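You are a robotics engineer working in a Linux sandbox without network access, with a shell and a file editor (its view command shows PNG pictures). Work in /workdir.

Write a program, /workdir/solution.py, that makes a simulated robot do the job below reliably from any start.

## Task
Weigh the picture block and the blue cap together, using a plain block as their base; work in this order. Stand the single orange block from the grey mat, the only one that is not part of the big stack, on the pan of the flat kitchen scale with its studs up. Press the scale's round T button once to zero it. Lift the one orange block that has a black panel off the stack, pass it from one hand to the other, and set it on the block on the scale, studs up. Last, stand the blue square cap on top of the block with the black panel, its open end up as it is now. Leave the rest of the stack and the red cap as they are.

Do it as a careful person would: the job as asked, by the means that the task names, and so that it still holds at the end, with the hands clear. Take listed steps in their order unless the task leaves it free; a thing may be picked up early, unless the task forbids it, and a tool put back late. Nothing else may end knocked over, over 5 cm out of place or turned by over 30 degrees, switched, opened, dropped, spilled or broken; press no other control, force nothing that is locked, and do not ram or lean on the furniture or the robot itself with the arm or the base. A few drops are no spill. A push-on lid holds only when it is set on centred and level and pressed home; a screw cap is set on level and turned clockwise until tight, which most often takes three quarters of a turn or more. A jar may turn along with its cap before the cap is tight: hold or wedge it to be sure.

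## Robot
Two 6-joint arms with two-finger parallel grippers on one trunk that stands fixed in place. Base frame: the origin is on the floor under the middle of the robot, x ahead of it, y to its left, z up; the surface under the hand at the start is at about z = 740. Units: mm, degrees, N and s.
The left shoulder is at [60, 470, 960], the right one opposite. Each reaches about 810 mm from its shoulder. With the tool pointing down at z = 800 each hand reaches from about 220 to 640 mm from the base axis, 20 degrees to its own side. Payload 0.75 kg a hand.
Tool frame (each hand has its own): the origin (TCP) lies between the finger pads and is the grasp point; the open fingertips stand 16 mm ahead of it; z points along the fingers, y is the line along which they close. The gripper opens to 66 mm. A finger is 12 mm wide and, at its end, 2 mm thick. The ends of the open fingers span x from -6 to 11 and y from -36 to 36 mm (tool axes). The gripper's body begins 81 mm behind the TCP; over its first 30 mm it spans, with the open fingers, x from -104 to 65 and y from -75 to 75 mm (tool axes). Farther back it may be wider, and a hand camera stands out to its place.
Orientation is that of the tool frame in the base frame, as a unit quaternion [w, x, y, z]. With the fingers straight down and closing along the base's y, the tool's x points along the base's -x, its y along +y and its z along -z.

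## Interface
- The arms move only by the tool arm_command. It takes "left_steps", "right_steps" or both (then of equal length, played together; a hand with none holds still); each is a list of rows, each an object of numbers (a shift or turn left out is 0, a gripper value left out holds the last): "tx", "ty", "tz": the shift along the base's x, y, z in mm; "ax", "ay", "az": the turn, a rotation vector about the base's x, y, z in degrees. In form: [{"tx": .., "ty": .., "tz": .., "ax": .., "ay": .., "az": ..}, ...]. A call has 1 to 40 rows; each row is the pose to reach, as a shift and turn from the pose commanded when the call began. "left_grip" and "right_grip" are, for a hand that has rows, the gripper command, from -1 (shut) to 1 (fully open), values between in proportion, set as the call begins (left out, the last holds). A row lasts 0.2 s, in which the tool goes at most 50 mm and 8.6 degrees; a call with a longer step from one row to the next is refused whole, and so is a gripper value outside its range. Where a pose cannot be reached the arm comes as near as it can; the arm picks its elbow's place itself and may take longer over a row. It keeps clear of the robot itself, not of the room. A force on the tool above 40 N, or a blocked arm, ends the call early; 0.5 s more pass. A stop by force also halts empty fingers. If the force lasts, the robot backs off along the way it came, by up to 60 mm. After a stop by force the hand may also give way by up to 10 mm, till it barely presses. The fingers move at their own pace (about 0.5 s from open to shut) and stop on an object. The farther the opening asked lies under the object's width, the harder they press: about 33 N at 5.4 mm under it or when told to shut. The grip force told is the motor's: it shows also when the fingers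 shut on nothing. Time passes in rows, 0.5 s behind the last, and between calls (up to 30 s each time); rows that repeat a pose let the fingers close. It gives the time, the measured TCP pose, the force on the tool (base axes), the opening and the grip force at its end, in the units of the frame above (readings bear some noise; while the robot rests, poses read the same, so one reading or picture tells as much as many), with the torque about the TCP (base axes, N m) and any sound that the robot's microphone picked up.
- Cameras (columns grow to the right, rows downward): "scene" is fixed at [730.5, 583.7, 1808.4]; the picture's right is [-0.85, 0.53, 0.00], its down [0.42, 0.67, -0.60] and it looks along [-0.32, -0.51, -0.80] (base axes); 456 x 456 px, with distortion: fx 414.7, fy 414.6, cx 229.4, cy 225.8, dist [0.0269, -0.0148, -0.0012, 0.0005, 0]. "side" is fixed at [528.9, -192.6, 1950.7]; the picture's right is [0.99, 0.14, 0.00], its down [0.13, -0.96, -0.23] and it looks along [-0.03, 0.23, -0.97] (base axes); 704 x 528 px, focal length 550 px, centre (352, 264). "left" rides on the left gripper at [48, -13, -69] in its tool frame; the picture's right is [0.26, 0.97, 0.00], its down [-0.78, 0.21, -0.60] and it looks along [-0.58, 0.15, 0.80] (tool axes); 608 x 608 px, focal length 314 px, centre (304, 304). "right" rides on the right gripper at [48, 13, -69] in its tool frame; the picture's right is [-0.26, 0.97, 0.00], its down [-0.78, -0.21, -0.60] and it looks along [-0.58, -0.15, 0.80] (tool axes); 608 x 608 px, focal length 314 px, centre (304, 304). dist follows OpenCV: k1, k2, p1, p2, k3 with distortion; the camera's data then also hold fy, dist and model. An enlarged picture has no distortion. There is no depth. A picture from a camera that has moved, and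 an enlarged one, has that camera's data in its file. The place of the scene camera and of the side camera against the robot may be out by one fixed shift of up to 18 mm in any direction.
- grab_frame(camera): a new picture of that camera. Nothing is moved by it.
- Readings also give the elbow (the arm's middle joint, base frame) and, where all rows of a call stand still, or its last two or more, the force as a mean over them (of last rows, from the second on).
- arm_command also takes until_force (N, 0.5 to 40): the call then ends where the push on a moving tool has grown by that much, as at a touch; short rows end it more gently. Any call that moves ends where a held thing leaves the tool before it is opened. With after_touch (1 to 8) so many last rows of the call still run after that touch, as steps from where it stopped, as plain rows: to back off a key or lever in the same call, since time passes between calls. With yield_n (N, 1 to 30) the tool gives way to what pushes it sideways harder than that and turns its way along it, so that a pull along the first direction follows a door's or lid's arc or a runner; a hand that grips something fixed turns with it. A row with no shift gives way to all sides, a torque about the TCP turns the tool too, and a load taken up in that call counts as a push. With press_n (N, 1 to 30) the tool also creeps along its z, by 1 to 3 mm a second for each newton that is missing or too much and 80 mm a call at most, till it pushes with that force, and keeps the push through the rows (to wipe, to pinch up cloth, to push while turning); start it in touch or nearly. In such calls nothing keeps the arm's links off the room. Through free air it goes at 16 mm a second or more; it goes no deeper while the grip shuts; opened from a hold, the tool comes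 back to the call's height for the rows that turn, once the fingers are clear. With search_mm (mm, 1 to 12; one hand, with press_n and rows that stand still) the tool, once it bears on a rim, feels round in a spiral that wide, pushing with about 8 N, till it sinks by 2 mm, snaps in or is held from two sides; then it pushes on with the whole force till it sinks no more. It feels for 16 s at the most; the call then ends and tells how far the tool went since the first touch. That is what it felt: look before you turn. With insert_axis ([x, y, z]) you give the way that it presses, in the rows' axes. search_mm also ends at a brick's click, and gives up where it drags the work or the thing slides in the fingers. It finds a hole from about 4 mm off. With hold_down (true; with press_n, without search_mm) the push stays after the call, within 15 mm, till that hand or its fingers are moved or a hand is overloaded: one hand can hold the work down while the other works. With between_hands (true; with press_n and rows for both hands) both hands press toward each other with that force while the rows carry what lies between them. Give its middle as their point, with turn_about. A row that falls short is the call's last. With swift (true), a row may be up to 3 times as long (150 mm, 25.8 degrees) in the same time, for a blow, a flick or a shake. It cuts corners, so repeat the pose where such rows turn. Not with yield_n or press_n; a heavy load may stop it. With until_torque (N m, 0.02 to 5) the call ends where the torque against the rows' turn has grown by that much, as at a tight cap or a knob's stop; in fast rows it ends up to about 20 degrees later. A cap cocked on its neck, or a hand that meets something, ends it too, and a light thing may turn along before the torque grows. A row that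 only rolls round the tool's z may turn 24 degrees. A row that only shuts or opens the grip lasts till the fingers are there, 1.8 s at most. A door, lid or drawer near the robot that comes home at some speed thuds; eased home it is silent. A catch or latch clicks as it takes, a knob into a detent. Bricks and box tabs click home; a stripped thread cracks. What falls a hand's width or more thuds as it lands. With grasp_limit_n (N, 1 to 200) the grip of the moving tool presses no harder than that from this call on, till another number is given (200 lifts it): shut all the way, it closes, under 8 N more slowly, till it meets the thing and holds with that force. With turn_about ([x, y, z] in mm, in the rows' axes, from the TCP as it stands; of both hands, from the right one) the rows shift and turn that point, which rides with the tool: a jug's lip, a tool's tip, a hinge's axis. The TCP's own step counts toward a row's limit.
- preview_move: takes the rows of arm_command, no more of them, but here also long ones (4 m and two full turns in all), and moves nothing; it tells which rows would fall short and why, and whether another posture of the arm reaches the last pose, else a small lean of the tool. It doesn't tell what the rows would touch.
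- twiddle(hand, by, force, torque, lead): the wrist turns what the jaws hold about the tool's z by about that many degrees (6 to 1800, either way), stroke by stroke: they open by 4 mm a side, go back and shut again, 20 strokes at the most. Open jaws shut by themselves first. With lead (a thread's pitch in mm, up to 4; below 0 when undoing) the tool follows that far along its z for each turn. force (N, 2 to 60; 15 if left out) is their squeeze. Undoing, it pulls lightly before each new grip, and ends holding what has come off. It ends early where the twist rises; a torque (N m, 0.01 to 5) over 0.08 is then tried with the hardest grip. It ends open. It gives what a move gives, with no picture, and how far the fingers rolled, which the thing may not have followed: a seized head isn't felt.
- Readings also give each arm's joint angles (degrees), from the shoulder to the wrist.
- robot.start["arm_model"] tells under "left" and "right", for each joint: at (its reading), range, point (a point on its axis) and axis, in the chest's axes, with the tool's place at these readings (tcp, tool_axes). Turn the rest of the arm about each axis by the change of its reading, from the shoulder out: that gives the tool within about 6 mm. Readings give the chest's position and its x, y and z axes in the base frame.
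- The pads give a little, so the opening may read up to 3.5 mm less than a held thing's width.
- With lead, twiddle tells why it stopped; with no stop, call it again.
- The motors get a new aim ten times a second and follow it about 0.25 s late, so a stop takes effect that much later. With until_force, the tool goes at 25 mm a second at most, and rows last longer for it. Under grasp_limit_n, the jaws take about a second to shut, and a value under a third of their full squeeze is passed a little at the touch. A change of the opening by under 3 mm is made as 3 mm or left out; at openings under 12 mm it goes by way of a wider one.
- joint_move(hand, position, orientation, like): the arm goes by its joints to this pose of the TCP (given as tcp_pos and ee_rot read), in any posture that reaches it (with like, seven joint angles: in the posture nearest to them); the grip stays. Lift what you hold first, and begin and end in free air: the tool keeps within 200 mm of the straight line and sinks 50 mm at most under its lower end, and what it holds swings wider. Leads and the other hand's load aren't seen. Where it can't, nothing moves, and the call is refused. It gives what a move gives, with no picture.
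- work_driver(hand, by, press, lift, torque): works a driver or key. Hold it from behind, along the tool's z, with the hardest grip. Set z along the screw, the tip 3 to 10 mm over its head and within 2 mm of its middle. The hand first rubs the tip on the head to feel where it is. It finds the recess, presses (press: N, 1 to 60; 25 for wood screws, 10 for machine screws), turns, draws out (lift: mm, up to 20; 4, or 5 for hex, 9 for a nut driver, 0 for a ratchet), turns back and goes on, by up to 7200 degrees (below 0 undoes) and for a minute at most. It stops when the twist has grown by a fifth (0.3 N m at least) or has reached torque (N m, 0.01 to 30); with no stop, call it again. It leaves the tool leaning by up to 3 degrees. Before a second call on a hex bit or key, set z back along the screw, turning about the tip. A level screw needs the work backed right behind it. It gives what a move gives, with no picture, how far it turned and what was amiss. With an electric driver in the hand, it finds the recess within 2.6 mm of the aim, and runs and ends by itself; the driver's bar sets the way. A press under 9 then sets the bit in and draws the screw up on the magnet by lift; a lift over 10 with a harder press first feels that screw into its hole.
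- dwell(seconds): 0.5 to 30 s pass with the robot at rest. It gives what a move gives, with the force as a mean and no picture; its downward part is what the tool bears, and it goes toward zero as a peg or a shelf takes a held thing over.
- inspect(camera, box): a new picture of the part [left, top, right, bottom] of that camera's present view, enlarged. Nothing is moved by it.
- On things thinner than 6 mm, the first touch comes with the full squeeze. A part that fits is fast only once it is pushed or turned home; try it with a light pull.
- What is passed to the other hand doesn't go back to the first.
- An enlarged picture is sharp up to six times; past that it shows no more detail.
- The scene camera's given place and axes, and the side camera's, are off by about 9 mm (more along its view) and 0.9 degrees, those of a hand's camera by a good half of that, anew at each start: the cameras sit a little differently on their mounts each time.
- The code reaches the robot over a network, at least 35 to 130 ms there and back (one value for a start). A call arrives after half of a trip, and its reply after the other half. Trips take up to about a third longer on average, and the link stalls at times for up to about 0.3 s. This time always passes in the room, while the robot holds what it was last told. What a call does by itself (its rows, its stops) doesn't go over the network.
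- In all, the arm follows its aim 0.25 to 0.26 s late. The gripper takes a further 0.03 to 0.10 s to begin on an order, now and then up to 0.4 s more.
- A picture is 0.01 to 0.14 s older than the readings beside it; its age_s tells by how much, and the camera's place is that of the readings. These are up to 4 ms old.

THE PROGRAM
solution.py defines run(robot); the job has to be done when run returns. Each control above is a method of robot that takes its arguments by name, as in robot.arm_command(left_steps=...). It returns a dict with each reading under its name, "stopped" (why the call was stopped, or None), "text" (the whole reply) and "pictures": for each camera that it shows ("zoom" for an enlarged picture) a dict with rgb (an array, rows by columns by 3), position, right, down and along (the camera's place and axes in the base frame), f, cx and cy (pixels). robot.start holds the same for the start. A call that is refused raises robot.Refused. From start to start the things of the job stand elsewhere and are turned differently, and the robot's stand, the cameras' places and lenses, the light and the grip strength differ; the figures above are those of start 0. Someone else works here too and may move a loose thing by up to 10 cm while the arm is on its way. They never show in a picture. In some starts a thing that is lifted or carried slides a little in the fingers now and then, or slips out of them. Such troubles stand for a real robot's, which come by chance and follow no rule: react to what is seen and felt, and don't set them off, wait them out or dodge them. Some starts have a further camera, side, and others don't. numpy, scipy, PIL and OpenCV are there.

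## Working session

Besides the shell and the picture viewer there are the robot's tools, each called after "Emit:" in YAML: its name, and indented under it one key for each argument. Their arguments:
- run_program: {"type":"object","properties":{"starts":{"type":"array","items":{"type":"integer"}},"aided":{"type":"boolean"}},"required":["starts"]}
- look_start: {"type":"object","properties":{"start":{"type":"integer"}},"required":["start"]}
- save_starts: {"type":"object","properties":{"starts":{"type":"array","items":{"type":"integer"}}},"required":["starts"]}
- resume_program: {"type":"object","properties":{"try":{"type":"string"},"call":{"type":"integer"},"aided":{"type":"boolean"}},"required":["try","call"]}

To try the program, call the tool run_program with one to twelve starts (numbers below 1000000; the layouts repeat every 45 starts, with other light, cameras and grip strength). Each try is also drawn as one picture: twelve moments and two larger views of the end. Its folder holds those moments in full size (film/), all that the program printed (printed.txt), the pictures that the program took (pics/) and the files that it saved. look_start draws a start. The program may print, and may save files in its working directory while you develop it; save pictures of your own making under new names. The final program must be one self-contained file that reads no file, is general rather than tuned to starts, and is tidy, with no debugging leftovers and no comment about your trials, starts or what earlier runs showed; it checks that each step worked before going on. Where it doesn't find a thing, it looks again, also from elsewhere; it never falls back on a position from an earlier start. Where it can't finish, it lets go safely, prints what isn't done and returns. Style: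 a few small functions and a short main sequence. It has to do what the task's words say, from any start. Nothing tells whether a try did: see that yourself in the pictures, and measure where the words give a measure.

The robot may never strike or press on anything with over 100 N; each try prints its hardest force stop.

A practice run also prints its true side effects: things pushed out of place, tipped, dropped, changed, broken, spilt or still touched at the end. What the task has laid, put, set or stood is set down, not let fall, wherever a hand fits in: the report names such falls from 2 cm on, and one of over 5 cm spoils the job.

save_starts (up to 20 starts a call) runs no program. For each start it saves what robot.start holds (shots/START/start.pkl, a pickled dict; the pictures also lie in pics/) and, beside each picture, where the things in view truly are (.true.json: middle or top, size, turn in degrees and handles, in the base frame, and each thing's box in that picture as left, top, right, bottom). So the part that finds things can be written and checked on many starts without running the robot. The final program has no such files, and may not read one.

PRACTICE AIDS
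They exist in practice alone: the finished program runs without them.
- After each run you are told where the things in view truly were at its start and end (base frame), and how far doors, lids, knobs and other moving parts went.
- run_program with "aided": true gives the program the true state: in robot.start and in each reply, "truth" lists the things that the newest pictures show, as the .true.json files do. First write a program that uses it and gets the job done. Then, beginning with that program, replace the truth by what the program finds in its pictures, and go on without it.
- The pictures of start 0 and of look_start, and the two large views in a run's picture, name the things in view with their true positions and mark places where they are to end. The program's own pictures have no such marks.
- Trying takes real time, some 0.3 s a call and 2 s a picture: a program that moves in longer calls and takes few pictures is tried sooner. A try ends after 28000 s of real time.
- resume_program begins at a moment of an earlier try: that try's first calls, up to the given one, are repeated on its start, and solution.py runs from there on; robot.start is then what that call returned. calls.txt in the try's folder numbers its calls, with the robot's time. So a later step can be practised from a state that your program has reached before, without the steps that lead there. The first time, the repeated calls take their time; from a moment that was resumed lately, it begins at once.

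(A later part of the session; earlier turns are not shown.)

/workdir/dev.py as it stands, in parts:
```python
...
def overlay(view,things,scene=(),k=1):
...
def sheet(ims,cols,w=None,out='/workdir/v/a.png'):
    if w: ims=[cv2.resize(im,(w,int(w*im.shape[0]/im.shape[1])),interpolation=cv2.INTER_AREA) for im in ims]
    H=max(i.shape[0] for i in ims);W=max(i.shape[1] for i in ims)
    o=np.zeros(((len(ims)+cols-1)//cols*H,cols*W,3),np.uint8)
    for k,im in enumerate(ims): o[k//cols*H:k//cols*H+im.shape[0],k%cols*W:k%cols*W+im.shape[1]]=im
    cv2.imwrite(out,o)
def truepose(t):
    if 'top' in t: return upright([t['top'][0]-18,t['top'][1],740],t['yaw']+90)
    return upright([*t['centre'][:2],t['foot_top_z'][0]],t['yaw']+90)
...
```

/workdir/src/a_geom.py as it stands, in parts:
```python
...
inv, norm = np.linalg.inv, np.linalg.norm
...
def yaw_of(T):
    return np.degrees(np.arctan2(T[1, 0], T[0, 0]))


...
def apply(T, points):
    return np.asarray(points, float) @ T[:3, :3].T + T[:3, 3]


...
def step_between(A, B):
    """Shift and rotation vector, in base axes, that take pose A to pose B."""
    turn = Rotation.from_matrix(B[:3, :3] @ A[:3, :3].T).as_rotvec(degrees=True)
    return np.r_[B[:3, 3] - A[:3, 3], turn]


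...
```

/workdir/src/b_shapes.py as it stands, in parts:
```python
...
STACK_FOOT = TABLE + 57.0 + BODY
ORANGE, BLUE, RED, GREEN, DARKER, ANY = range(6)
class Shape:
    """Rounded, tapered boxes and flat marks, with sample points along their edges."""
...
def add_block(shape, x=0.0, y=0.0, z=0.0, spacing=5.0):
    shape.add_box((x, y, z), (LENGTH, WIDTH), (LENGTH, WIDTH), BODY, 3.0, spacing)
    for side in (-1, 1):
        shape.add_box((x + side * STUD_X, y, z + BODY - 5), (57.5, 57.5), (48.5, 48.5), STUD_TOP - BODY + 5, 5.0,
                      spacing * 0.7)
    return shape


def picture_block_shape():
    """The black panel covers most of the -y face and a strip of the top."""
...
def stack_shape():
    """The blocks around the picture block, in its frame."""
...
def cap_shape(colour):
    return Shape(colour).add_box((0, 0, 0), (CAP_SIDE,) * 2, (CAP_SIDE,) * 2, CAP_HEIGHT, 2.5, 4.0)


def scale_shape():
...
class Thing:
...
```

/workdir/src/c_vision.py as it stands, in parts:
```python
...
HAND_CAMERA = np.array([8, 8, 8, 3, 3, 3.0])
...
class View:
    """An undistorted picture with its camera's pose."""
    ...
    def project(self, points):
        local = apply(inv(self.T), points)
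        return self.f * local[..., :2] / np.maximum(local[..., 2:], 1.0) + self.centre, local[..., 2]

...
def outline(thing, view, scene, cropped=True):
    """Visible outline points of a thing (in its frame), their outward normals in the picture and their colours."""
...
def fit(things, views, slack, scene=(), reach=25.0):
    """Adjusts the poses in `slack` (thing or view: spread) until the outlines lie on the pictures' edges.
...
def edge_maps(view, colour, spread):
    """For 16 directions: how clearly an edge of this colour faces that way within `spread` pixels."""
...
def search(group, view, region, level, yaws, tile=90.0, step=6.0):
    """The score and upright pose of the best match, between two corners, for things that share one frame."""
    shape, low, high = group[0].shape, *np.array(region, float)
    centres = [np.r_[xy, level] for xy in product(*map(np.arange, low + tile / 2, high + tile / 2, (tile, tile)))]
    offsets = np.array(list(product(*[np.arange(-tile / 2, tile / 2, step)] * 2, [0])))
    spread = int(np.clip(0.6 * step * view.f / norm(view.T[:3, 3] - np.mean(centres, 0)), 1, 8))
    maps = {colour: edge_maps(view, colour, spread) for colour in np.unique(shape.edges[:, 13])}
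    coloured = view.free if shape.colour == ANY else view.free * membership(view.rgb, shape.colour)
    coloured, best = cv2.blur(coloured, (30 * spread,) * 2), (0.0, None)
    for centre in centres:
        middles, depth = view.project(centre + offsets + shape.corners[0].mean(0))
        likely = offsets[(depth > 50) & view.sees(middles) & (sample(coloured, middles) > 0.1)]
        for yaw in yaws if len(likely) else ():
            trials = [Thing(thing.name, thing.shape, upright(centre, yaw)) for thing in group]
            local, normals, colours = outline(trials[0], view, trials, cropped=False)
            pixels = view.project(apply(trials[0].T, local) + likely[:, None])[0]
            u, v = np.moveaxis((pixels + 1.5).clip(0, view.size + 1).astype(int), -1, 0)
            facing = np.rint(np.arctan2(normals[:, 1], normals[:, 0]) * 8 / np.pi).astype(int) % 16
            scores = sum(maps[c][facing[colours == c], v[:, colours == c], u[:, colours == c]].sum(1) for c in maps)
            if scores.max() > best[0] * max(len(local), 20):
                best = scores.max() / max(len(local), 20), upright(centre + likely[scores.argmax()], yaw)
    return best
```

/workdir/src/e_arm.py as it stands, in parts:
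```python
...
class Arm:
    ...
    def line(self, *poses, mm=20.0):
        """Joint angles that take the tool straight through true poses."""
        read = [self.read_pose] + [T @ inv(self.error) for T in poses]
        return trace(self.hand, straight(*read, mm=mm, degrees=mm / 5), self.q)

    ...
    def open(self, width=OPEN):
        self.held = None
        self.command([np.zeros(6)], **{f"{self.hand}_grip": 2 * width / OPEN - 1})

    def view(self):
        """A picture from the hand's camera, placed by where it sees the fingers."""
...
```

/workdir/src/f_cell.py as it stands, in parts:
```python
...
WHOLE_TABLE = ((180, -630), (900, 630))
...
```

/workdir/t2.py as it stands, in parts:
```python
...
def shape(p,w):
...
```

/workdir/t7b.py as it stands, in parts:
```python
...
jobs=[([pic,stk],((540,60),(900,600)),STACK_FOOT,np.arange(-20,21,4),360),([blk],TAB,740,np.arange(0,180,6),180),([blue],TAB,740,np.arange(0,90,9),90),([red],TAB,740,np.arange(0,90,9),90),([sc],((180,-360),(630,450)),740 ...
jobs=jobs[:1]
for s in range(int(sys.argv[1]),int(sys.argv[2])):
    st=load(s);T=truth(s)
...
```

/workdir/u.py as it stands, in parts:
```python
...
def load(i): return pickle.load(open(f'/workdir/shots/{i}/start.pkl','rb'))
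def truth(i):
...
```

Emit:
run_program:
  starts: [0,1,4,12,13,19,21,25,28]

```text
start 0: the program ran to its end; ended at 42 s after 18 calls; force stops 0; side effects: none; picture: runs/009_start0/film.png
truly, at the start (base frame, mm): block middle [675.0, -210.0, 803.0], turned 135.0 degrees; scale pan top [398.0, -30.0, 758.0], turned -90.0 degrees; scale tare button middle [294.0, -85.0, 759.0], slid to -0.0 (shut 0.0, open 2.0); star block middle [744.0, 233.0, 962.0], turned -93.0 degrees; cap marker middle [350.0, -236.0, 787.0], turned 116.0 degrees
truly, at the end (base frame, mm): block middle [675.0, -210.0, 803.0], turned 135.0 degrees; scale pan top [398.0, -30.0, 758.0], turned -90.0 degrees; scale tare button middle [294.0, -85.0, 759.0], slid to -0.0 (shut 0.0, open 2.0); star block middle [744.0, 233.0, 962.0], turned -93.0 degrees; cap marker middle [350.0, -236.0, 787.0], turned 116.0 degrees
truly, parts that move: scale tare button slides from 0 (shut) to 2 (open) mm: -0 at the start, -0 to -0 on the way, -0 at the end
left [-61.  15.  36.  11. 124. -55.] [-0.5 -4.1 -8.1  1.5  0.   0.4] 0.99
right [ 45. -11.  69.  -9. 113.  41.] [-0.1 -0.9  1.9  0.7 -0.1  0.2] 1.0
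right [ 40. -24. 100.  15.  45. -17.] [-1.1 -0.7 -1.3 -0.1  0.3  0.1] 1.0
left [-21. -17.  83. -10.  96.  26.] [-0.4  2.6  0.7 -0.2  0.3  0.3] 0.99
right [ -3.  -9.  81.  17.  90. -40.] [-1.1  0.9 -1.1  0.9  0.4 -0.1] 1.0
right [ 26.  -1.  96.  55.  39. -65.] [ 0.2  0.3 -6.4 -0.4  0.1 -0.2] 1.0

start 1: the program ran to its end; ended at 40 s after 18 calls; force stops 0; side effects: none; picture: runs/009_start1/film.png
truly, at the start (base frame, mm): block middle [665.0, -259.0, 803.0], turned -128.0 degrees; scale pan top [348.0, 201.0, 758.0], turned -90.0 degrees; scale tare button middle [244.0, 146.0, 759.0], slid to -0.0 (shut 0.0, open 2.0); star block middle [694.0, 283.0, 962.0], turned -93.0 degrees; cap marker middle [350.0, 42.0, 787.0], turned -107.0 degrees
truly, at the end (base frame, mm): block middle [665.0, -259.0, 803.0], turned -128.0 degrees; scale pan top [348.0, 201.0, 758.0], turned -90.0 degrees; scale tare button middle [244.0, 146.0, 759.0], slid to -0.0 (shut 0.0, open 2.0); star block middle [694.0, 283.0, 962.0], turned -93.0 degrees; cap marker middle [350.0, 42.0, 787.0], turned -107.0 degrees; cap marker middle [340.0, 421.0, 787.0], turned -90.0 degrees
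truly, parts that move: scale tare button slides from 0 (shut) to 2 (open) mm: -0 at the start, -0 to -0 on the way, -0 at the end
left [-61.  15.  36.  11. 124. -55.] [ 0.4 -1.5 -3.7  0.8  0.4 -0.2] 1.0
right [ 45. -11.  69.  -9. 113.  41.] [ 1.8  1.7 -4.5 -1.1  0.5 -0.1] 1.0
right [ 40. -24. 100.  15.  45. -17.] [-1.3 -0.8  1.5  0.8  0.4  0.8] 1.0
left [-21. -17.  83. -10.  96.  26.] [ 1.3 -0.2  0.6  0.2  0.4  0.4] 1.0
right [ -3.  -9.  81.  17.  90. -40.] [ 0.9 -0.7 -1.5  1.   0.   0.1] 1.0
right [ 26.  -1.  96.  55.  39. -65.] [-1.1  0.3 -6.4 -0.5  0.3 -0.3] 1.0

start 4: the program ran to its end; ended at 42 s after 18 calls; force stops 0; side effects: none; picture: runs/009_start4/film.png
truly, at the start (base frame, mm): block middle [561.0, -322.0, 803.0], turned -10.0 degrees; scale pan top [348.0, -105.0, 758.0], turned -90.0 degrees; scale tare button middle [244.0, -160.0, 759.0], slid to -0.0 (shut 0.0, open 2.0); star block middle [694.0, 183.0, 962.0], turned -93.0 degrees; cap marker middle [382.0, -435.0, 787.0], turned 63.0 degrees
truly, at the end (base frame, mm): block middle [561.0, -322.0, 803.0], turned -10.0 degrees; scale pan top [348.0, -105.0, 758.0], turned -90.0 degrees; scale tare button middle [244.0, -160.0, 759.0], slid to -0.0 (shut 0.0, open 2.0); star block middle [694.0, 183.0, 962.0], turned -93.0 degrees; cap marker middle [382.0, -435.0, 787.0], turned 63.0 degrees
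truly, parts that move: scale tare button slides from 0 (shut) to 2 (open) mm: -0 at the start, -0 to -0 on the way, -0 at the end
left [-61.  15.  36.  11. 124. -55.] [ 0.8 -3.2 -6.6  1.4  0.2  0.2] 0.97
right [ 45. -11.  69.  -9. 113.  41.] [ 1.  -0.4  1.7 -0.   0.1  0.3] 1.0
right [ 40. -24. 100.  15.  45. -17.] [-0.9 -1.5 -3.   0.4  0.7  0.5] 1.0
left [-21. -17.  83. -10.  96.  26.] [ 0.2 -0.7  0.4 -0.2  0.5 -0.1] 0.97
right [ -3.  -9.  81.  17.  90. -40.] [ 1.   0.7 -2.6  0.9  0.4  0. ] 1.0
right [ 26.  -1.  96.  55.  39. -65.] [-1.4  1.2 -3.5 -0.4  0.1 -0.2] 1.0

start 12: the program ran to its end; ended at 43 s after 18 calls; force stops 0; side effects: none; picture: runs/009_start12/film.png
truly, at the start (base frame, mm): block middle [666.0, -207.0, 803.0], turned 88.0 degrees; scale pan top [316.0, 50.0, 758.0], turned -90.0 degrees; star block middle [744.0, 283.0, 962.0], turned -93.0 degrees; cap marker middle [306.0, -272.0, 787.0], turned 85.0 degrees; cap marker middle [308.0, 270.0, 787.0], turned -90.0 degrees
truly, at the end (base frame, mm): block middle [666.0, -207.0, 803.0], turned 88.0 degrees; scale pan top [316.0, 50.0, 758.0], turned -90.0 degrees; scale tare button middle [212.0, -5.0, 759.0], slid to -0.0 (shut 0.0, open 2.0); star block middle [744.0, 283.0, 962.0], turned -93.0 degrees; cap marker middle [306.0, -272.0, 787.0], turned 85.0 degrees
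truly, parts that move: scale tare button slides from 0 (shut) to 2 (open) mm: -0 at the start, -0 to -0 on the way, -0 at the end
left [-61.  15.  36.  11. 124. -55.] [ 0.3 -3.8 -7.   1.7  0.2  0.3] 0.98
right [ 45. -11.  69.  -9. 113.  41.] [ 3.4  1.8 -3.6 -1.1  0.5 -0.3] 1.0
right [ 40. -24. 100.  15.  45. -17.] [-2.4 -0.5  0.6  0.8  0.5  1.2] 1.0
left [-21. -17.  83. -10.  96.  26.] [ 1.5  1.5  0.4 -0.1  0.4  0.5] 0.98
right [ -3.  -9.  81.  17.  90. -40.] [-0.9  0.9 -1.9  0.9  0.5  0.1] 1.0
right [ 26.  -1.  96.  55.  39. -65.] [ 0.2 -0.1 -5.2 -0.1  0.2 -0.1] 1.0

start 13: the program ran to its end; ended at 40 s after 18 calls; force stops 0; side effects: none; picture: runs/009_start13/film.png
truly, at the start (base frame, mm): block middle [624.0, -221.0, 803.0], turned 109.0 degrees; scale pan top [398.0, 178.0, 758.0], turned -90.0 degrees; scale tare button middle [294.0, 123.0, 759.0], slid to -0.0 (shut 0.0, open 2.0); star block middle [744.0, 233.0, 962.0], turned -93.0 degrees; cap marker middle [388.0, -22.0, 787.0], turned -20.0 degrees
truly, at the end (base frame, mm): block middle [624.0, -221.0, 803.0], turned 109.0 degrees; scale pan top [398.0, 178.0, 758.0], turned -90.0 degrees; scale tare button middle [294.0, 123.0, 759.0], slid to -0.0 (shut 0.0, open 2.0); star block middle [744.0, 233.0, 962.0], turned -93.0 degrees; cap marker middle [388.0, -22.0, 787.0], turned -20.0 degrees; cap marker middle [390.0, 398.0, 787.0], turned -90.0 degrees
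truly, parts that move: scale tare button slides from 0 (shut) to 2 (open) mm: -0 at the start, -0 to -0 on the way, -0 at the end
left [-61.  15.  36.  11. 124. -55.] [ 0.6 -1.   0.9 -0.5  0.  -0. ] 0.99
right [ 45. -11.  69.  -9. 113.  41.] [ 0.8  1.7 -3.6 -1.2  0.6 -0.4] 1.0
right [ 40. -24. 100.  15.  45. -17.] [ 0.4 -1.2  0.3  0.9  0.5  0.8] 1.0
left [-21. -17.  83. -10.  96.  26.] [ 0.3  1.3 -1.  -0.3  0.3  0.1] 0.99
right [ -3.  -9.  81.  17.  90. -40.] [ 0.4  0.3 -0.3  0.8 -0.1  0.3] 1.0
right [ 26.  -1.  96.  55.  39. -65.] [-0.8  0.3 -6.2 -0.5  0.5 -0.3] 1.0

start 19: the program ran to its end; ended at 41 s after 18 calls; force stops 0; side effects: none; picture: runs/009_start19/film.png
truly, at the start (base frame, mm): block middle [628.0, -187.0, 803.0], turned -22.0 degrees; scale pan top [357.0, 150.0, 758.0], turned -90.0 degrees; scale tare button middle [253.0, 95.0, 759.0], slid to -0.0 (shut 0.0, open 2.0); star block middle [744.0, 383.0, 962.0], turned -93.0 degrees; cap marker middle [314.0, -216.0, 787.0], turned 175.0 degrees
truly, at the end (base frame, mm): block middle [628.0, -187.0, 803.0], turned -22.0 degrees; scale pan top [357.0, 150.0, 758.0], turned -90.0 degrees; scale tare button middle [253.0, 95.0, 759.0], slid to -0.0 (shut 0.0, open 2.0); star block middle [744.0, 383.0, 962.0], turned -93.0 degrees; cap marker middle [314.0, -216.0, 787.0], turned 175.0 degrees; cap marker middle [349.0, 370.0, 787.0], turned -90.0 degrees
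truly, parts that move: scale tare button slides from 0 (shut) to 2 (open) mm: -0 at the start, -0 to -0 on the way, -0 at the end
left [-61.  15.  36.  11. 124. -55.] [ 0.8 -0.8 -3.4  0.5  0.5 -0.1] 0.99
right [ 45. -11.  69.  -9. 113.  41.] [ 2.9  3.4 -4.9 -1.   0.5 -0.3] 1.0
right [ 40. -24. 100.  15.  45. -17.] [-3.  -3.2  3.3  0.7  0.1  1.1] 1.0
left [-21. -17.  83. -10.  96.  26.] [ 0.1  0.9 -3.1 -0.1  0.5  0.2] 0.99
right [ -3.  -9.  81.  17.  90. -40.] [ 0.5  0.9 -1.6  0.9  0.5  0.4] 1.0
right [ 26.  -1.  96.  55.  39. -65.] [-0.8  1.7 -4.6 -0.3  0.3 -0.3] 1.0

start 21: the program ran to its end; ended at 43 s after 18 calls; force stops 0; side effects: none; picture: runs/009_start21/film.png
truly, at the start (base frame, mm): block middle [680.0, -289.0, 803.0], turned 105.0 degrees; scale pan top [348.0, 97.0, 758.0], turned -90.0 degrees; scale tare button middle [244.0, 42.0, 759.0], slid to -0.0 (shut 0.0, open 2.0); star block middle [694.0, 183.0, 962.0], turned -93.0 degrees; cap marker middle [292.0, -230.0, 787.0], turned -63.0 degrees; cap marker middle [340.0, 317.0, 787.0], turned -90.0 degrees
truly, at the end (base frame, mm): block middle [680.0, -289.0, 803.0], turned 105.0 degrees; scale pan top [348.0, 97.0, 758.0], turned -90.0 degrees; scale tare button middle [244.0, 42.0, 759.0], slid to -0.0 (shut 0.0, open 2.0); star block middle [694.0, 183.0, 962.0], turned -93.0 degrees; cap marker middle [292.0, -230.0, 787.0], turned -63.0 degrees; cap marker middle [340.0, 317.0, 787.0], turned -90.0 degrees
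truly, parts that move: scale tare button slides from 0 (shut) to 2 (open) mm: -0 at the start, -0 to -0 on the way, -0 at the end
left [-61.  15.  36.  11. 124. -55.] [ 0.6 -2.5 -5.6  1.6  0.2  0.1] 0.98
right [ 45. -11.  69.  -9. 113.  41.] [ 2.2  3.  -4.8 -1.2  0.4 -0. ] 1.0
right [ 40. -24. 100.  15.  45. -17.] [-0.9 -2.4  2.3  0.8  0.4  0.8] 1.0
left [-21. -17.  83. -10.  96.  26.] [ 1.7 -0.6 -0.2  0.   0.   0.1] 0.98
right [ -3.  -9.  81.  17.  90. -40.] [ 0.8 -0.8  0.8  1.  -0.6  0.1] 1.0
right [ 26.  -1.  96.  55.  39. -65.] [-2.2  2.2 -9.3 -0.5  0.7  0. ] 1.0

start 25: the program ran to its end; ended at 41 s after 18 calls; force stops 0; side effects: none; picture: runs/009_start25/film.png
truly, at the start (base frame, mm): block middle [619.0, -177.0, 803.0], turned -137.0 degrees; scale pan top [398.0, 267.0, 758.0], turned -90.0 degrees; scale tare button middle [294.0, 212.0, 759.0], slid to -0.0 (shut 0.0, open 2.0); star block middle [744.0, 383.0, 962.0], turned -93.0 degrees; cap marker middle [257.0, 87.0, 787.0], turned -178.0 degrees
truly, at the end (base frame, mm): block middle [619.0, -177.0, 803.0], turned -137.0 degrees; scale pan top [398.0, 267.0, 758.0], turned -90.0 degrees; scale tare button middle [294.0, 212.0, 759.0], slid to -0.0 (shut 0.0, open 2.0); star block middle [744.0, 383.0, 962.0], turned -93.0 degrees; cap marker middle [257.0, 87.0, 787.0], turned -178.0 degrees; cap marker middle [390.0, 487.0, 787.0], turned -90.0 degrees
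truly, parts that move: scale tare button slides from 0 (shut) to 2 (open) mm: -0 at the start, -0 to -0 on the way, -0 at the end
left [-61.  15.  36.  11. 124. -55.] [-0.1 -1.6 -4.7  0.9  0.4  0.3] 0.99
right [ 45. -11.  69.  -9. 113.  41.] [ 1.9  1.9 -3.8 -1.2  0.3 -0.4] 1.0
right [ 40. -24. 100.  15.  45. -17.] [-1.  -1.4  1.3  0.9  0.6  1.1] 1.0
left [-21. -17.  83. -10.  96.  26.] [ 0.5  0.5 -0.1 -0.   0.2  0.4] 0.99
right [ -3.  -9.  81.  17.  90. -40.] [ 1.  -0.3 -1.9  1.  -0.1 -0. ] 1.0
right [ 26.  -1.  96.  55.  39. -65.] [-1.2  1.3 -4.7 -0.5  0.1 -0.2] 1.0

start 28: the program ran to its end; ended at 41 s after 18 calls; force stops 0; side effects: none; picture: runs/009_start28/film.png
truly, at the start (base frame, mm): block middle [652.0, -217.0, 803.0], turned -23.0 degrees; scale pan top [355.0, 150.0, 758.0], turned -90.0 degrees; scale tare button middle [251.0, 95.0, 759.0], slid to -0.0 (shut 0.0, open 2.0); star block middle [744.0, 383.0, 962.0], turned -93.0 degrees; cap marker middle [260.0, -171.0, 787.0], turned 162.0 degrees
truly, at the end (base frame, mm): block middle [652.0, -217.0, 803.0], turned -23.0 degrees; scale pan top [355.0, 150.0, 758.0], turned -90.0 degrees; scale tare button middle [251.0, 95.0, 759.0], slid to -0.0 (shut 0.0, open 2.0); star block middle [744.0, 383.0, 962.0], turned -93.0 degrees; cap marker middle [260.0, -171.0, 787.0], turned 162.0 degrees; cap marker middle [347.0, 370.0, 787.0], turned -90.0 degrees
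truly, parts that move: scale tare button slides from 0 (shut) to 2 (open) mm: -0 at the start, -0 to -0 on the way, -0 at the end
left [-61.  15.  36.  11. 124. -55.] [-1.3 -1.3 -3.5  0.6  0.   0. ] 0.98
right [ 45. -11.  69.  -9. 113.  41.] [ 2.1  0.7 -3.6 -1.4  0.3 -0.3] 0.99
right [ 40. -24. 100.  15.  45. -17.] [-1.3 -0.9  1.4  0.5  0.6  0.8] 0.99
left [-21. -17.  83. -10.  96.  26.] [ 0.8 -0.5 -2.   0.3  0.2  0. ] 0.98
right [ -3.  -9.  81.  17.  90. -40.] [-0.8 -0.3  0.1  1.3  0.   0.3] 0.99
right [ 26.  -1.  96.  55.  39. -65.] [ 0.9  0.9 -7.3 -0.5  0.2 -0.5] 0.99
```

```bash
cd /workdir; cat >> dev.py <<'E'

import pickle
def unview(d):
    v=View.__new__(View);v.__dict__.update(d);v.rgb=v.rgb.astype(np.float32);v.free=v.free.astype(np.float32);return v
def fulltruth(s):
    T=truth(s)
    if 'red' not in T: T['red']=dict(centre=[T['pan']['top'][0]-8,T['pan']['top'][1]+220],foot_top_z=[740],yaw=-90)
    return {k:truepose(t) for k,t in T.items()}
E
cat > t9.py <<'E'
from dev import *
import time
pic,stk,blk,blue,red,sc=[Thing(n,s) for n,s in (('star',picture_block_shape()),('stack',stack_shape()),('block',add_block(Shape(ORANGE))),('blue',cap_shape(BLUE)),('red',cap_shape(RED)),('pan',scale_shape()))]
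TAB=WHOLE_TABLE
jobs=[([pic,stk],((540,60),(900,600)),STACK_FOOT,np.arange(-20,21,4),360),([blk],TAB,740,np.arange(0,180,6),180),([blue],TAB,740,np.arange(0,90,9),90),([red],TAB,740,np.arange(0,90,9),90),([sc],((180,-360),(630,450)),740,np.arange(-20,21,5),360)]
for s in map(int,sys.argv[1:]):
    T=fulltruth(s);vs=[unview(d) for d in pickle.load(open(f'runs/009_start{s}/views.pkl','rb'))]
    for i,v in enumerate(vs[:6]):
        o='%2d %d'%(s,i);t0=time.time()
        for g,reg,z,yaws,sym in jobs:
            sc_,P=search(g,v,reg,z,yaws);G=T[g[0].name]
            if P is None: o+=' |%14s'%'';continue
            d=norm(P[:2,3]-G[:2,3]);dy=(yaw_of(P)-yaw_of(G)+sym/2)%sym-sym/2
            o+=' | %s%.2f %3d %3d%s'%(g[0].name[:2],sc_,d,dy,'*' if d>65 or abs(dy)>10 else ' ')
        print(o,flush=True)
E
(python3 t9.py 0 1 > v/o1.txt &) ; python3 t9.py 13 25 > v/o2.txt; sleep 10; cat v/o1.txt v/o2.txt; python3 - <<'E'
import sys;sys.path.insert(0,'/workdir')
from dev import *
ims=[]
for s in (1,25):
    for d in pickle.load(open(f'/workdir/runs/009_start{s}/views.pkl','rb'))[:6]:
        v=unview(d);ims.append((v.rgb[:,:,::-1]*(.6+.4*v.free[...,None])+(1-v.free[...,None])*[40,0,0]).astype(np.uint8))
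sheet(ims,6,260)
E
```

```text
 0 0 | st0.86 185  -1* | bl0.45 418 -51* |               | re0.96  34   0  | pa0.35  36   0 
 0 1 |               | bl0.75  39  -3  | bl0.84  22   1  | re0.02  82 -27* | pa0.44  28   0 
 0 2 | st0.61  27  11* | bl0.36 572  45* |               | re0.07 367   0* | pa0.15 527  -5*
 0 3 | st0.47  25  -1  | bl0.53  79   3* |               | re0.81  41   0  | pa0.35 114   0*
 0 4 | st0.19 115  15* | bl0.93  20  -3  | bl0.15  47 -44* | re0.53  41   0  | pa0.38  28   0 
 0 5 | st0.45  48   3  | bl0.38 820  15* |               | re0.04 382 -18* | pa0.01 525 -20*
 1 0 | st0.83  20   3  | bl0.40 561  32* | bl0.78  25  -1  | re0.56  15  -9  | pa0.77  20   0 
 1 1 |               | bl0.74  17  -4  | bl0.20  11 -19* |               | pa0.23 369   0*
 1 2 | st0.48  52  -1  | bl0.33 770 -88* |               | re0.15 606  36* | pa0.07 343 -15*
 1 3 | st0.51 137 -17* | bl0.97  31   2  | bl0.87  25  -1  | re0.01 338 -18* | pa0.41  20   0 
 1 4 | st0.13 286  11* | bl0.94   5  -4  | bl0.49  12  -1  | re0.10 614  18* | pa0.21 191 -15*
 1 5 | st0.46  59   3  | bl0.30 877 -70* |               | re0.19 567 -27* | pa0.04 377   5*
13 0 | st0.85 214  -1* | bl0.51  30  -1  | bl0.77  23   2  | re0.54  27  -9  | pa0.80  20   0 
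13 1 |               | bl0.81  19  -1  | bl0.68  10  -7  |               | pa0.27 454  15*
13 2 | st0.48  36  -9  | bl0.36 596  65* |               | re0.09 355   0* | pa0.11 330 -15*
13 3 | st0.29  90   7* | bl0.54  56   5  | bl0.92  39   2  | re0.17  20   0  | pa0.59  31   0 
13 4 | st0.17 146  19* | bl0.63  23  -1  | bl0.52  67  -7* | re0.05 546   0* | pa0.25 423  15*
13 5 | st0.38  49 -13* | bl0.34 872  41* |               | re0.16 226   0* | pa0.07 341 -15*
25 0 | st0.90  72   3* | bl0.37 657  47* | bl0.29  24  -2  | re0.94  42   0  | pa0.57  34   5 
25 1 |               | bl0.25  31   5  |               |               | pa0.21 303   5*
25 2 | st0.48 173  15* | bl0.35 765  47* |               | re0.44 132   0* | pa0.06 287 -10*
25 3 | st0.53 192  -1* | bl0.78  51  -1  | bl0.60  39  -2  | re0.13 349  -9* | pa0.40 427  20*
25 4 | st0.12 168  23* | bl0.50  39  -1  |               |               | pa0.22 319   0*
25 5 | st0.33 224  23* | bl0.51 757  47* |               | re0.31 390   0* | pa0.07 296 -15*
```

View /workdir/v/a.png

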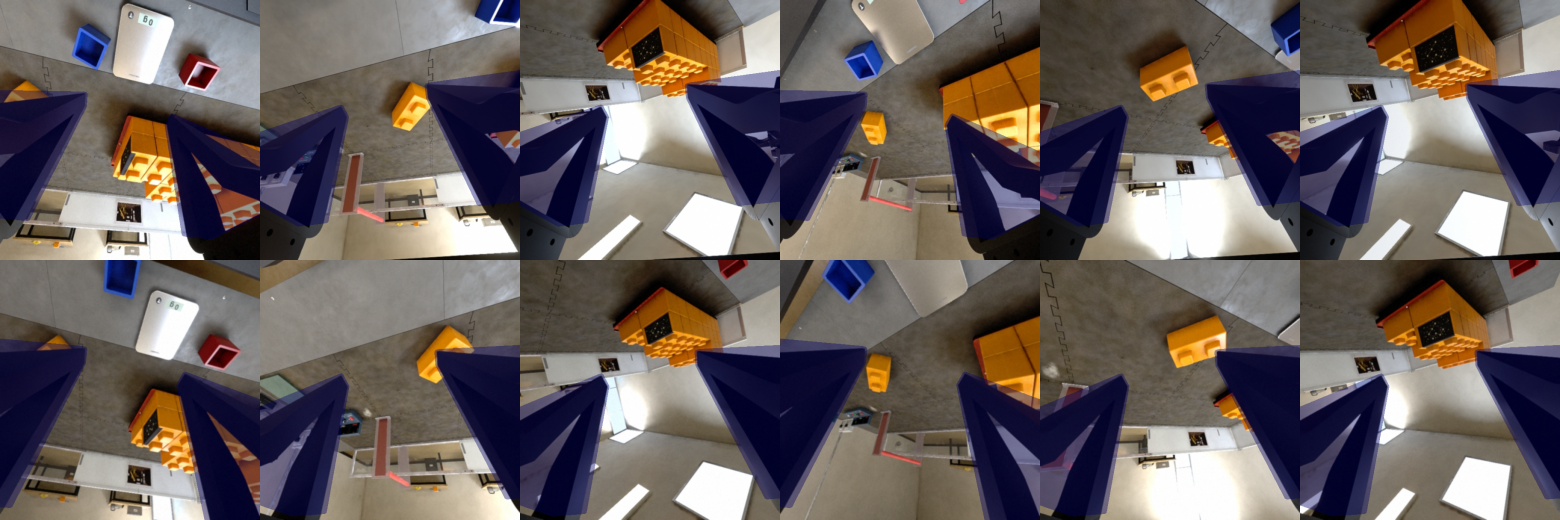

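```bash
cd /workdir; python3 - <<'E'
p='src/c_vision.py';s=open(p).read()
s=s.replace('''    offsets = np.array(list(product(*[np.arange(-tile / 2, tile / 2, step)] * 2, [0])))
''','''    heights = np.arange(-36, 37, 12) if view.camera in ("left", "right") else [0]
    offsets = np.array(list(product(*[np.arange(-tile / 2, tile / 2, step)] * 2, heights)))
''')
open(p,'w').write(s)
s=open('t9.py').read().replace("for i,v in enumerate(vs[:6]):","jobs=jobs[:1]\n    for i,v in ((2,vs[2]),(5,vs[5])):").replace("print(o,flush=True)","print(o,'dz',P[2,3]-899,'%.1fs'%(time.time()-t0),flush=True)")
open('t9b.py','w').write(s)
E
(python3 t9b.py 0 1 4 12 > v/o1.txt &) ; python3 t9b.py 13 19 21 25 28 > v/o2.txt; cat v/o1.txt v/o2.txt | paste - -; python3 - <<'E'
import sys;sys.path.insert(0,'/workdir')
from dev import *
pic,stk=[Thing(n,s) for n,s in (('star',picture_block_shape()),('stack',stack_shape()))]
ims=[]
for s in (0,1,13,25):
    v=unview(pickle.load(open(f'/workdir/runs/009_start{s}/views.pkl','rb'))[2])
    sc,P=search([pic,stk],v,((540,60),(900,600)),STACK_FOOT,np.arange(-20,21,4));G=fulltruth(s)['star']
    pic.T=stk.T=G;v.T=G@inv(P)@v.T
    print(fit([pic,stk],[v],{v:HAND_CAMERA*2},reach=15))
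    ims.append(overlay(v,[pic,stk],k=2)[:520,300:1100])
sheet(ims,2)
E
```

```text
 0 2 | st0.61   7  11* dz 12.0 5.3s	 0 5 | st0.48  35   7  dz -12.0 4.6s
 1 2 | st0.52  35  -1  dz -12.0 4.4s	 1 5 | st0.46  59   3  dz 0.0 3.7s
 4 2 | st0.51  41  -1  dz 0.0 4.1s	 4 5 | st0.40  52  -5  dz 12.0 4.0s
12 2 | st0.54  29  -5  dz 12.0 5.0s	12 5 | st0.48  21  -5  dz 12.0 3.9s
13 2 | st0.52  49  -9  dz -24.0 4.6s	13 5 | st0.43  42  -5  dz 12.0 3.9s
19 2 | st0.56  32  11* dz -12.0 4.4s	19 5 | st0.48  60  11* dz -12.0 3.9s
21 2 | st0.51  33  -1  dz -24.0 4.2s	21 5 | st0.44  48  -5  dz -12.0 3.7s
25 2 | st0.58  52  19* dz 36.0 3.8s	25 5 | st0.52  30  11* dz 36.0 3.9s
28 2 | st0.53  40   3  dz -24.0 4.6s	28 5 | st0.50  67   7* dz 0.0 4.1s
[(np.float64(0.6420454545454546), 113), (np.float64(0.05084745762711865), 6)]
[(np.float64(0.5897435897435898), 92), (np.float64(0.8319327731092437), 99)]
[(np.float64(0.44871794871794873), 70), (np.float64(0.6), 75)]
[(np.float64(0.6742857142857143), 118), (np.float64(0.05982905982905983), 7)]
```

View /workdir/v/a.png

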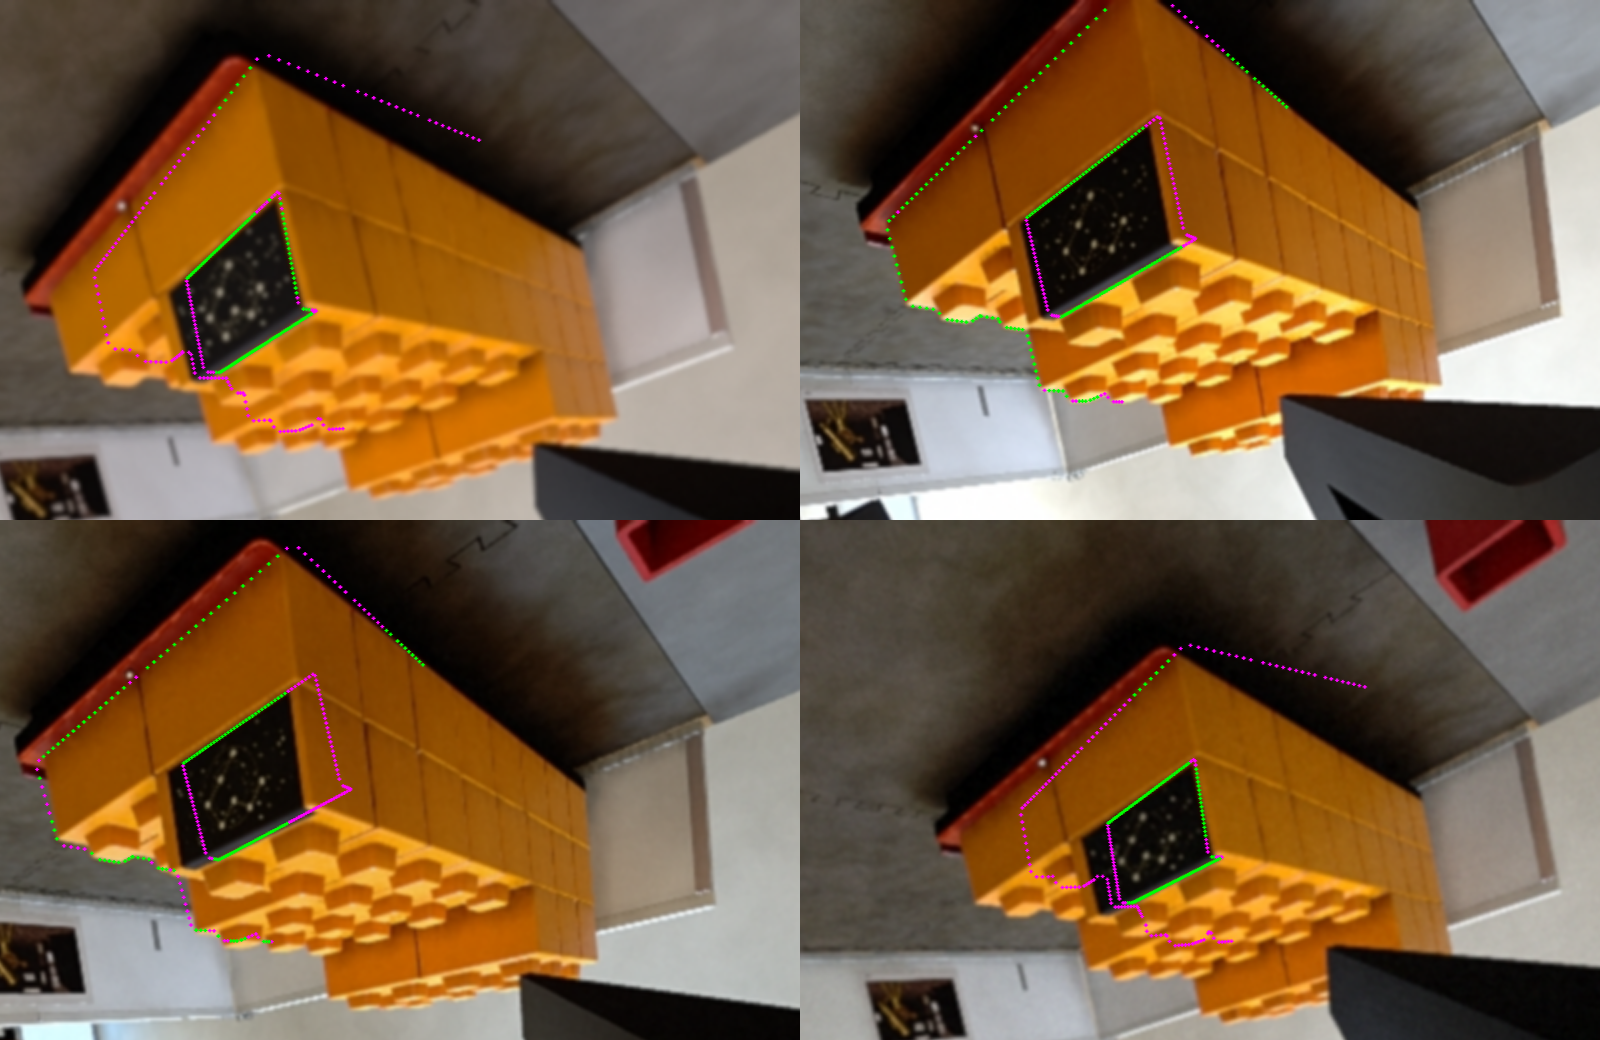

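```bash
cd /workdir; cat > t10.py <<'E'
from dev import *
pic,stk=[Thing(n,s) for n,s in (('star',picture_block_shape()),('stack',stack_shape()))]
ims=[]
for s in (0,4,21):
    v=unview(pickle.load(open(f'/workdir/runs/009_start{s}/views.pkl','rb'))[5])
    G=fulltruth(s)['star'];pic.T=stk.T=G
    print(fit([pic,stk],[v],{v:HAND_CAMERA},reach=45))
    ims.append(cv2.resize(overlay(v,[pic,stk],k=2)[:560,200:1100],None,fx=.8,fy=.8))
    X,Z=np.meshgrid(np.arange(-140,340,.66),np.arange(150,-150,-.66))
    px=v.project(apply(G,np.stack([X,X*0-50.5,Z],-1)))[0].astype(np.float32)
    im=cv2.remap(v.rgb,px,None,cv2.INTER_CUBIC)[:,:,::-1].clip(0,255).astype(np.uint8).copy()
    for x in (-101.5,-92.5,79.5,101.5,103.5,306.5): cv2.line(im,(int((x+140)/.66),0),(int((x+140)/.66),500),(255,255,0),1)
    for z in (102,0,-102): cv2.line(im,(0,int((150-z)/.66)),(800,int((150-z)/.66)),(255,255,0),1)
    ims.append(im)
sheet(ims,2)
E
python3 t10.py
```

```text
[(np.float64(0.9166666666666666), 143), (np.float64(0.7321428571428571), 82)]
[(np.float64(0.9807692307692307), 153), (np.float64(0.9473684210526315), 90)]
[(np.float64(0.9551282051282052), 149), (np.float64(0.8969072164948454), 87)]
```

View /workdir/v/a.png

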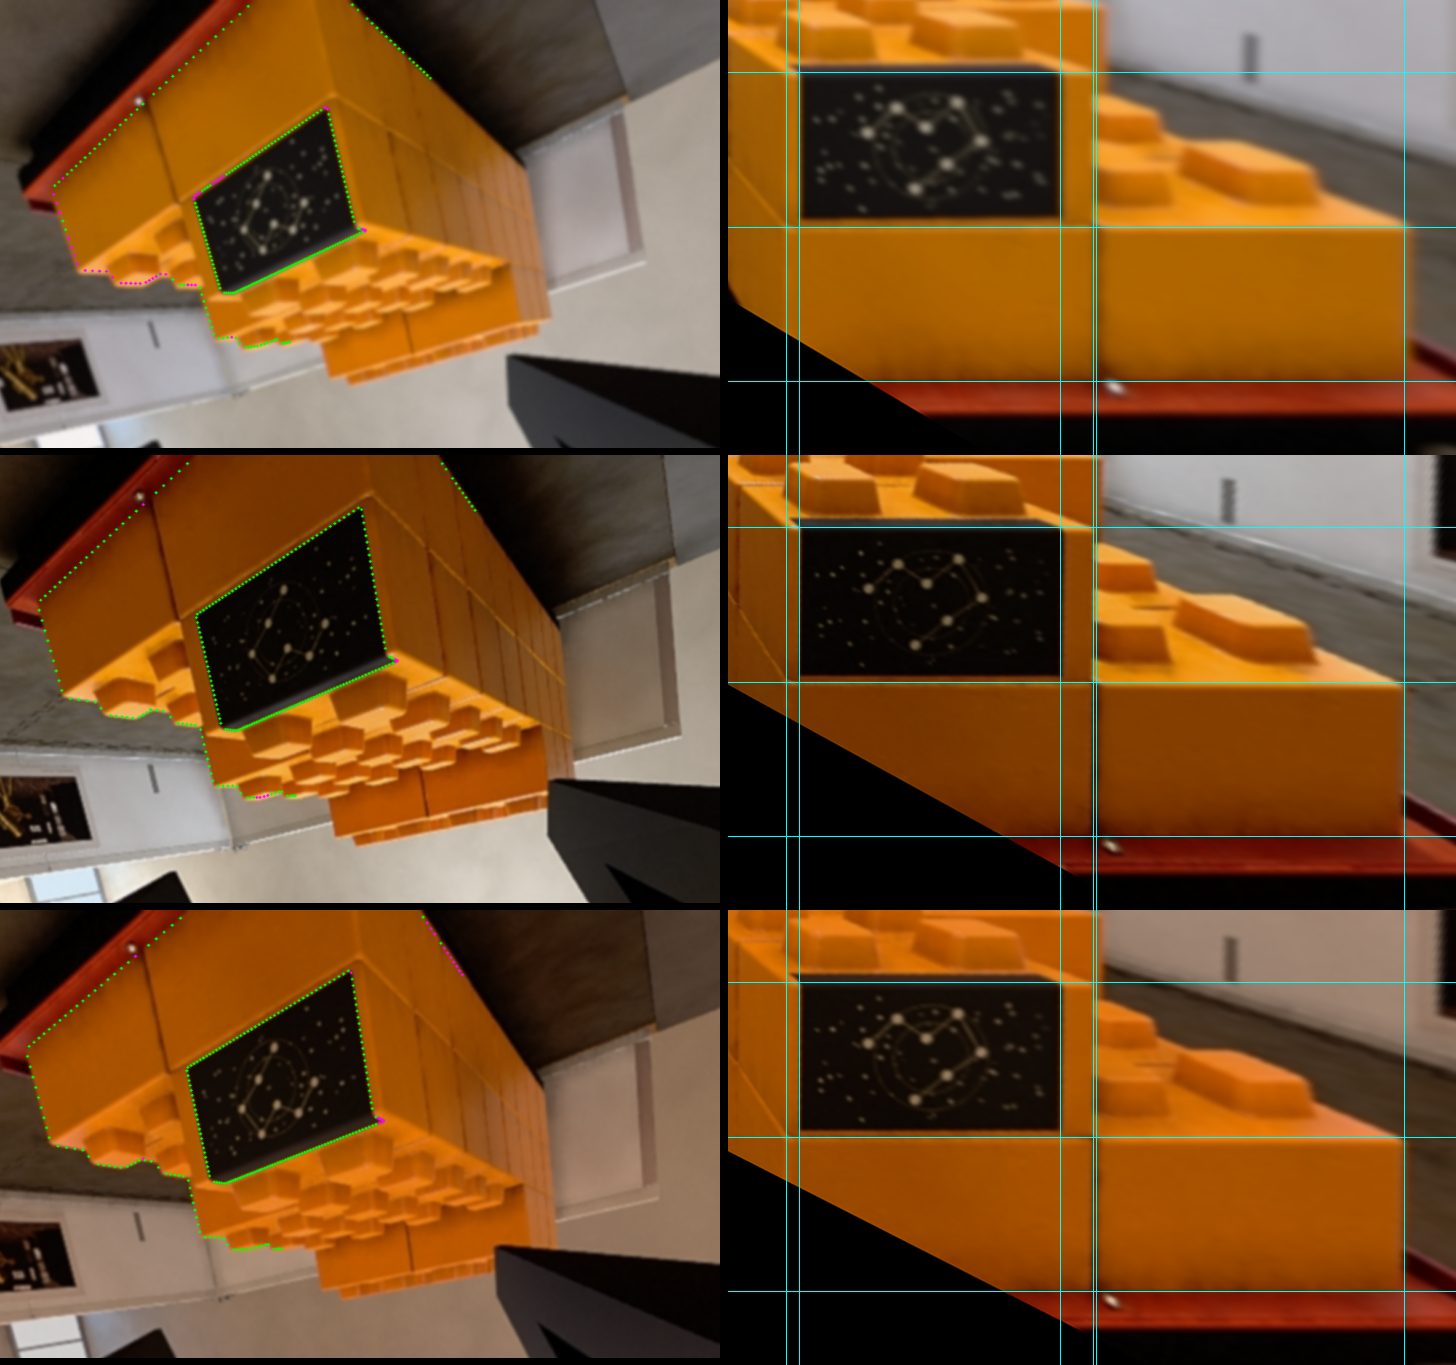

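```bash
cd /workdir; cat > t11.py <<'E'
from dev import *
pic,stk=[Thing(n,s) for n,s in (('star',picture_block_shape()),('stack',stack_shape()))]
s=4
v=unview(pickle.load(open(f'/workdir/runs/009_start{s}/views.pkl','rb'))[5])
G=fulltruth(s)['star'];pic.T=stk.T=G
T0=v.T.copy();fit([pic,stk],[v],{v:HAND_CAMERA},reach=45);print(step_between(T0,v.T))
local,n,c=outline(pic,v,[pic,stk]);px=v.project(apply(G,local))[0]
M=edge_maps(v,ORANGE,2);f=np.rint(np.arctan2(n[:,1],n[:,0])*8/np.pi).astype(int)%16
u,w=(px+1.5).astype(int).T;print(M[f,w,u].round(1))
print(search([pic,stk],v,((540,60),(900,600)),STACK_FOOT,np.arange(-20,21,4)))
print(search([pic,stk],v,(G[:2,3]-45,G[:2,3]+45),STACK_FOOT,[-3]))
E
python3 t11.py
```

```text
[-3.6 -1.3 -3.9 -1.2 -0.8  0.5]
[1.  1.  0.  0.  0.  0.9 1.  1.  1.  1.  1.  1.  1.  1.  1.  1.  1.  1.  1.  1.  1.  1.  1.  1.  1.  1.  1.  1.  1.  1.  1.  1.  1.  1.  1.  1.  1.  1.  1.
 1.  1.  1.  1.  1.  1.  1.  1.  1.  1.  1.  1.  1.  1.  1.  1.  1.  1.  1.  1.  1.  1.  1.  1.  1.  1.  1.  1.  1.  1.  1.  1.  1.  1.  1.  1.  1.  1.  1.
 1.  1.  1.  1.  1.  1.  1.  1.  1.  1.  1.  1.  1.  1.  1.  1.  1.  1.  1.  1.  1.  1.  1.  1.  1.  1.  1.  1.  1.  1.  1.  1.  1.  1.  1.  1.  1.  1.  1.
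 1.  1.  1.  1.  1.  1.  1.  1.  1.  1.  1.  1.  1.  1.  1.  1.  1.  1.  1.  1.  1.  1.  1.  1.  1.  1.  1.  1.  1.  1.  1.  1.  1.  1.  1.  1.  1.  1.  1. ]
(np.float32(0.4542158), array([[  1.,   0.,   0., 636.],
       [  0.,   1.,   0., 186.],
       [  0.,   0.,   1., 899.],
       [  0.,   0.,   0.,   1.]]))
(np.float32(0.52737266), array([[  1. ,   0.1,   0. , 661. ],
       [ -0.1,   1. ,  -0. , 192. ],
       [ -0. ,   0. ,   1. , 899. ],
       [  0. ,   0. ,   0. ,   1. ]]))
```

```bash
cd /workdir; python3 - <<'E'
p='src/c_vision.py';s=open(p).read()
s=s.replace("offsets + shape.corners[0].mean(0))","offsets + shape.corners[-1].mean(0))")
s=s.replace("(30 * spread,) * 2","(16 * spread,) * 2")
open(p,'w').write(s)
E
(python3 t9b.py 0 1 4 12 > v/o1.txt &) ; python3 t9b.py 13 19 21 25 28 > v/o2.txt; cat v/o1.txt v/o2.txt | paste - -;(python3 t7b.py 0 15 > v/o1.txt &) ; python3 t7b.py 15 30 > v/o2.txt; sleep 10; cat v/o1.txt v/o2.txt | cut -c1-30| paste - - - -
```

```text
 0 2 | st0.92  19   3  dz 12.0 4.2s	 0 5 | st0.89   5   3  dz 0.0 4.0s
 1 2 | st0.97  38  -5  dz -24.0 3.7s	 1 5 | st0.96  11  -1  dz 0.0 3.5s
 4 2 | st0.96  22  -1  dz -12.0 4.0s	 4 5 | st0.86   3  -1  dz 12.0 4.2s
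12 2 | st0.94  97  -9* dz -12.0 4.1s	12 5 | st0.89  30  -5  dz 12.0 4.1s
13 2 | st0.87  56  -5  dz -24.0 3.9s	13 5 | st0.75  43 -13* dz 0.0 3.8s
19 2 | st0.93   7   3  dz -12.0 3.5s	19 5 | st0.90  14   3  dz -12.0 3.5s
21 2 | st0.89  67  -5* dz -36.0 3.9s	21 5 | st0.89  20  -5  dz -12.0 3.9s
25 2 | st0.96  52   3  dz 36.0 3.4s	25 5 | st0.95  18   3  dz 36.0 3.4s
28 2 | st0.98  13  -1  dz -24.0 3.3s	28 5 | st0.98  17   3  dz 0.0 3.3s
 0 scene | star 0.91  27  -1  	 0 side  | star 0.57  62  -1* 	 1 scene | star 0.79  43  -1  	 1 side  | star 0.81  11   3  
 2 scene | star 0.81  13  -1  	 2 side  | star 0.98   5  -1  	 3 scene | star 0.73   8   3  	 3 side  | star 0.98  14  -1  
 4 scene | star 0.93  16   3  	 4 side  | star 0.92   8   3  	 5 scene | star 0.86  25  -1  	 5 side  | star 0.91  11  -1  
 6 scene | star 0.93  20  -1  	 6 side  | star 0.88   8   3  	 7 scene | star 0.96  20   3  	 7 side  | star 0.97  17   3  
 8 scene | star 1.00   9   3  	 8 side  | star 0.93  18  -1  	 9 scene | star 0.95   5  -1  	 9 side  | star 0.88  16   3  
10 scene | star 0.96  29   7  	10 side  | star 0.90  12  -1  	11 scene | star 0.74  19   3  	11 side  | star 0.96   4  -1  
12 scene | star 0.63  19  -1  	12 side  | star 0.89  71  -1* 	13 scene | star 0.72  13  -1  	13 side  | star 0.69  17   3  
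14 scene | star 0.97  31  -1  	14 side  | star 0.88   9   3  	15 scene | star 0.73  25  -1  	15 side  | star 0.75  30  -1  
16 scene | star 0.77  20  -1  	16 side  | star 0.96  15  -1  	17 scene | star 0.95  18   3  	17 side  | star 0.96  18  -1  
18 scene | star 0.90  37  -1  	18 side  | star 0.93   7  -1  	19 scene | star 0.96   7  -1  	19 side  | star 0.93  19   3  
20 scene | star 0.95  20  -1  	20 side  | star 0.92  17  -1  	21 scene | star 0.93  60  -1* 	21 side  | star 0.97  12  -1  
22 scene | star 0.91  11   3  	22 side  | star 0.90  11   3  	23 scene | star 0.88  39  -1  	23 side  | star 0.93  22  -1  
24 scene | star 0.94  33  -1  	24 side  | star 0.86  13  -1  	25 scene | star 0.90  19   3  	25 side  | star 0.96   7  -1  
26 scene | star 0.87  22  -1  	26 side  | star 0.91  13  -1  	27 scene | star 0.98  20   3  	27 side  | star 0.86  11   3  
28 scene | star 0.74  24  -1  	28 side  | star 0.84   1   3  	29 scene | star 0.93   1  -1  	29 side  | star 0.83   6  -1  
```

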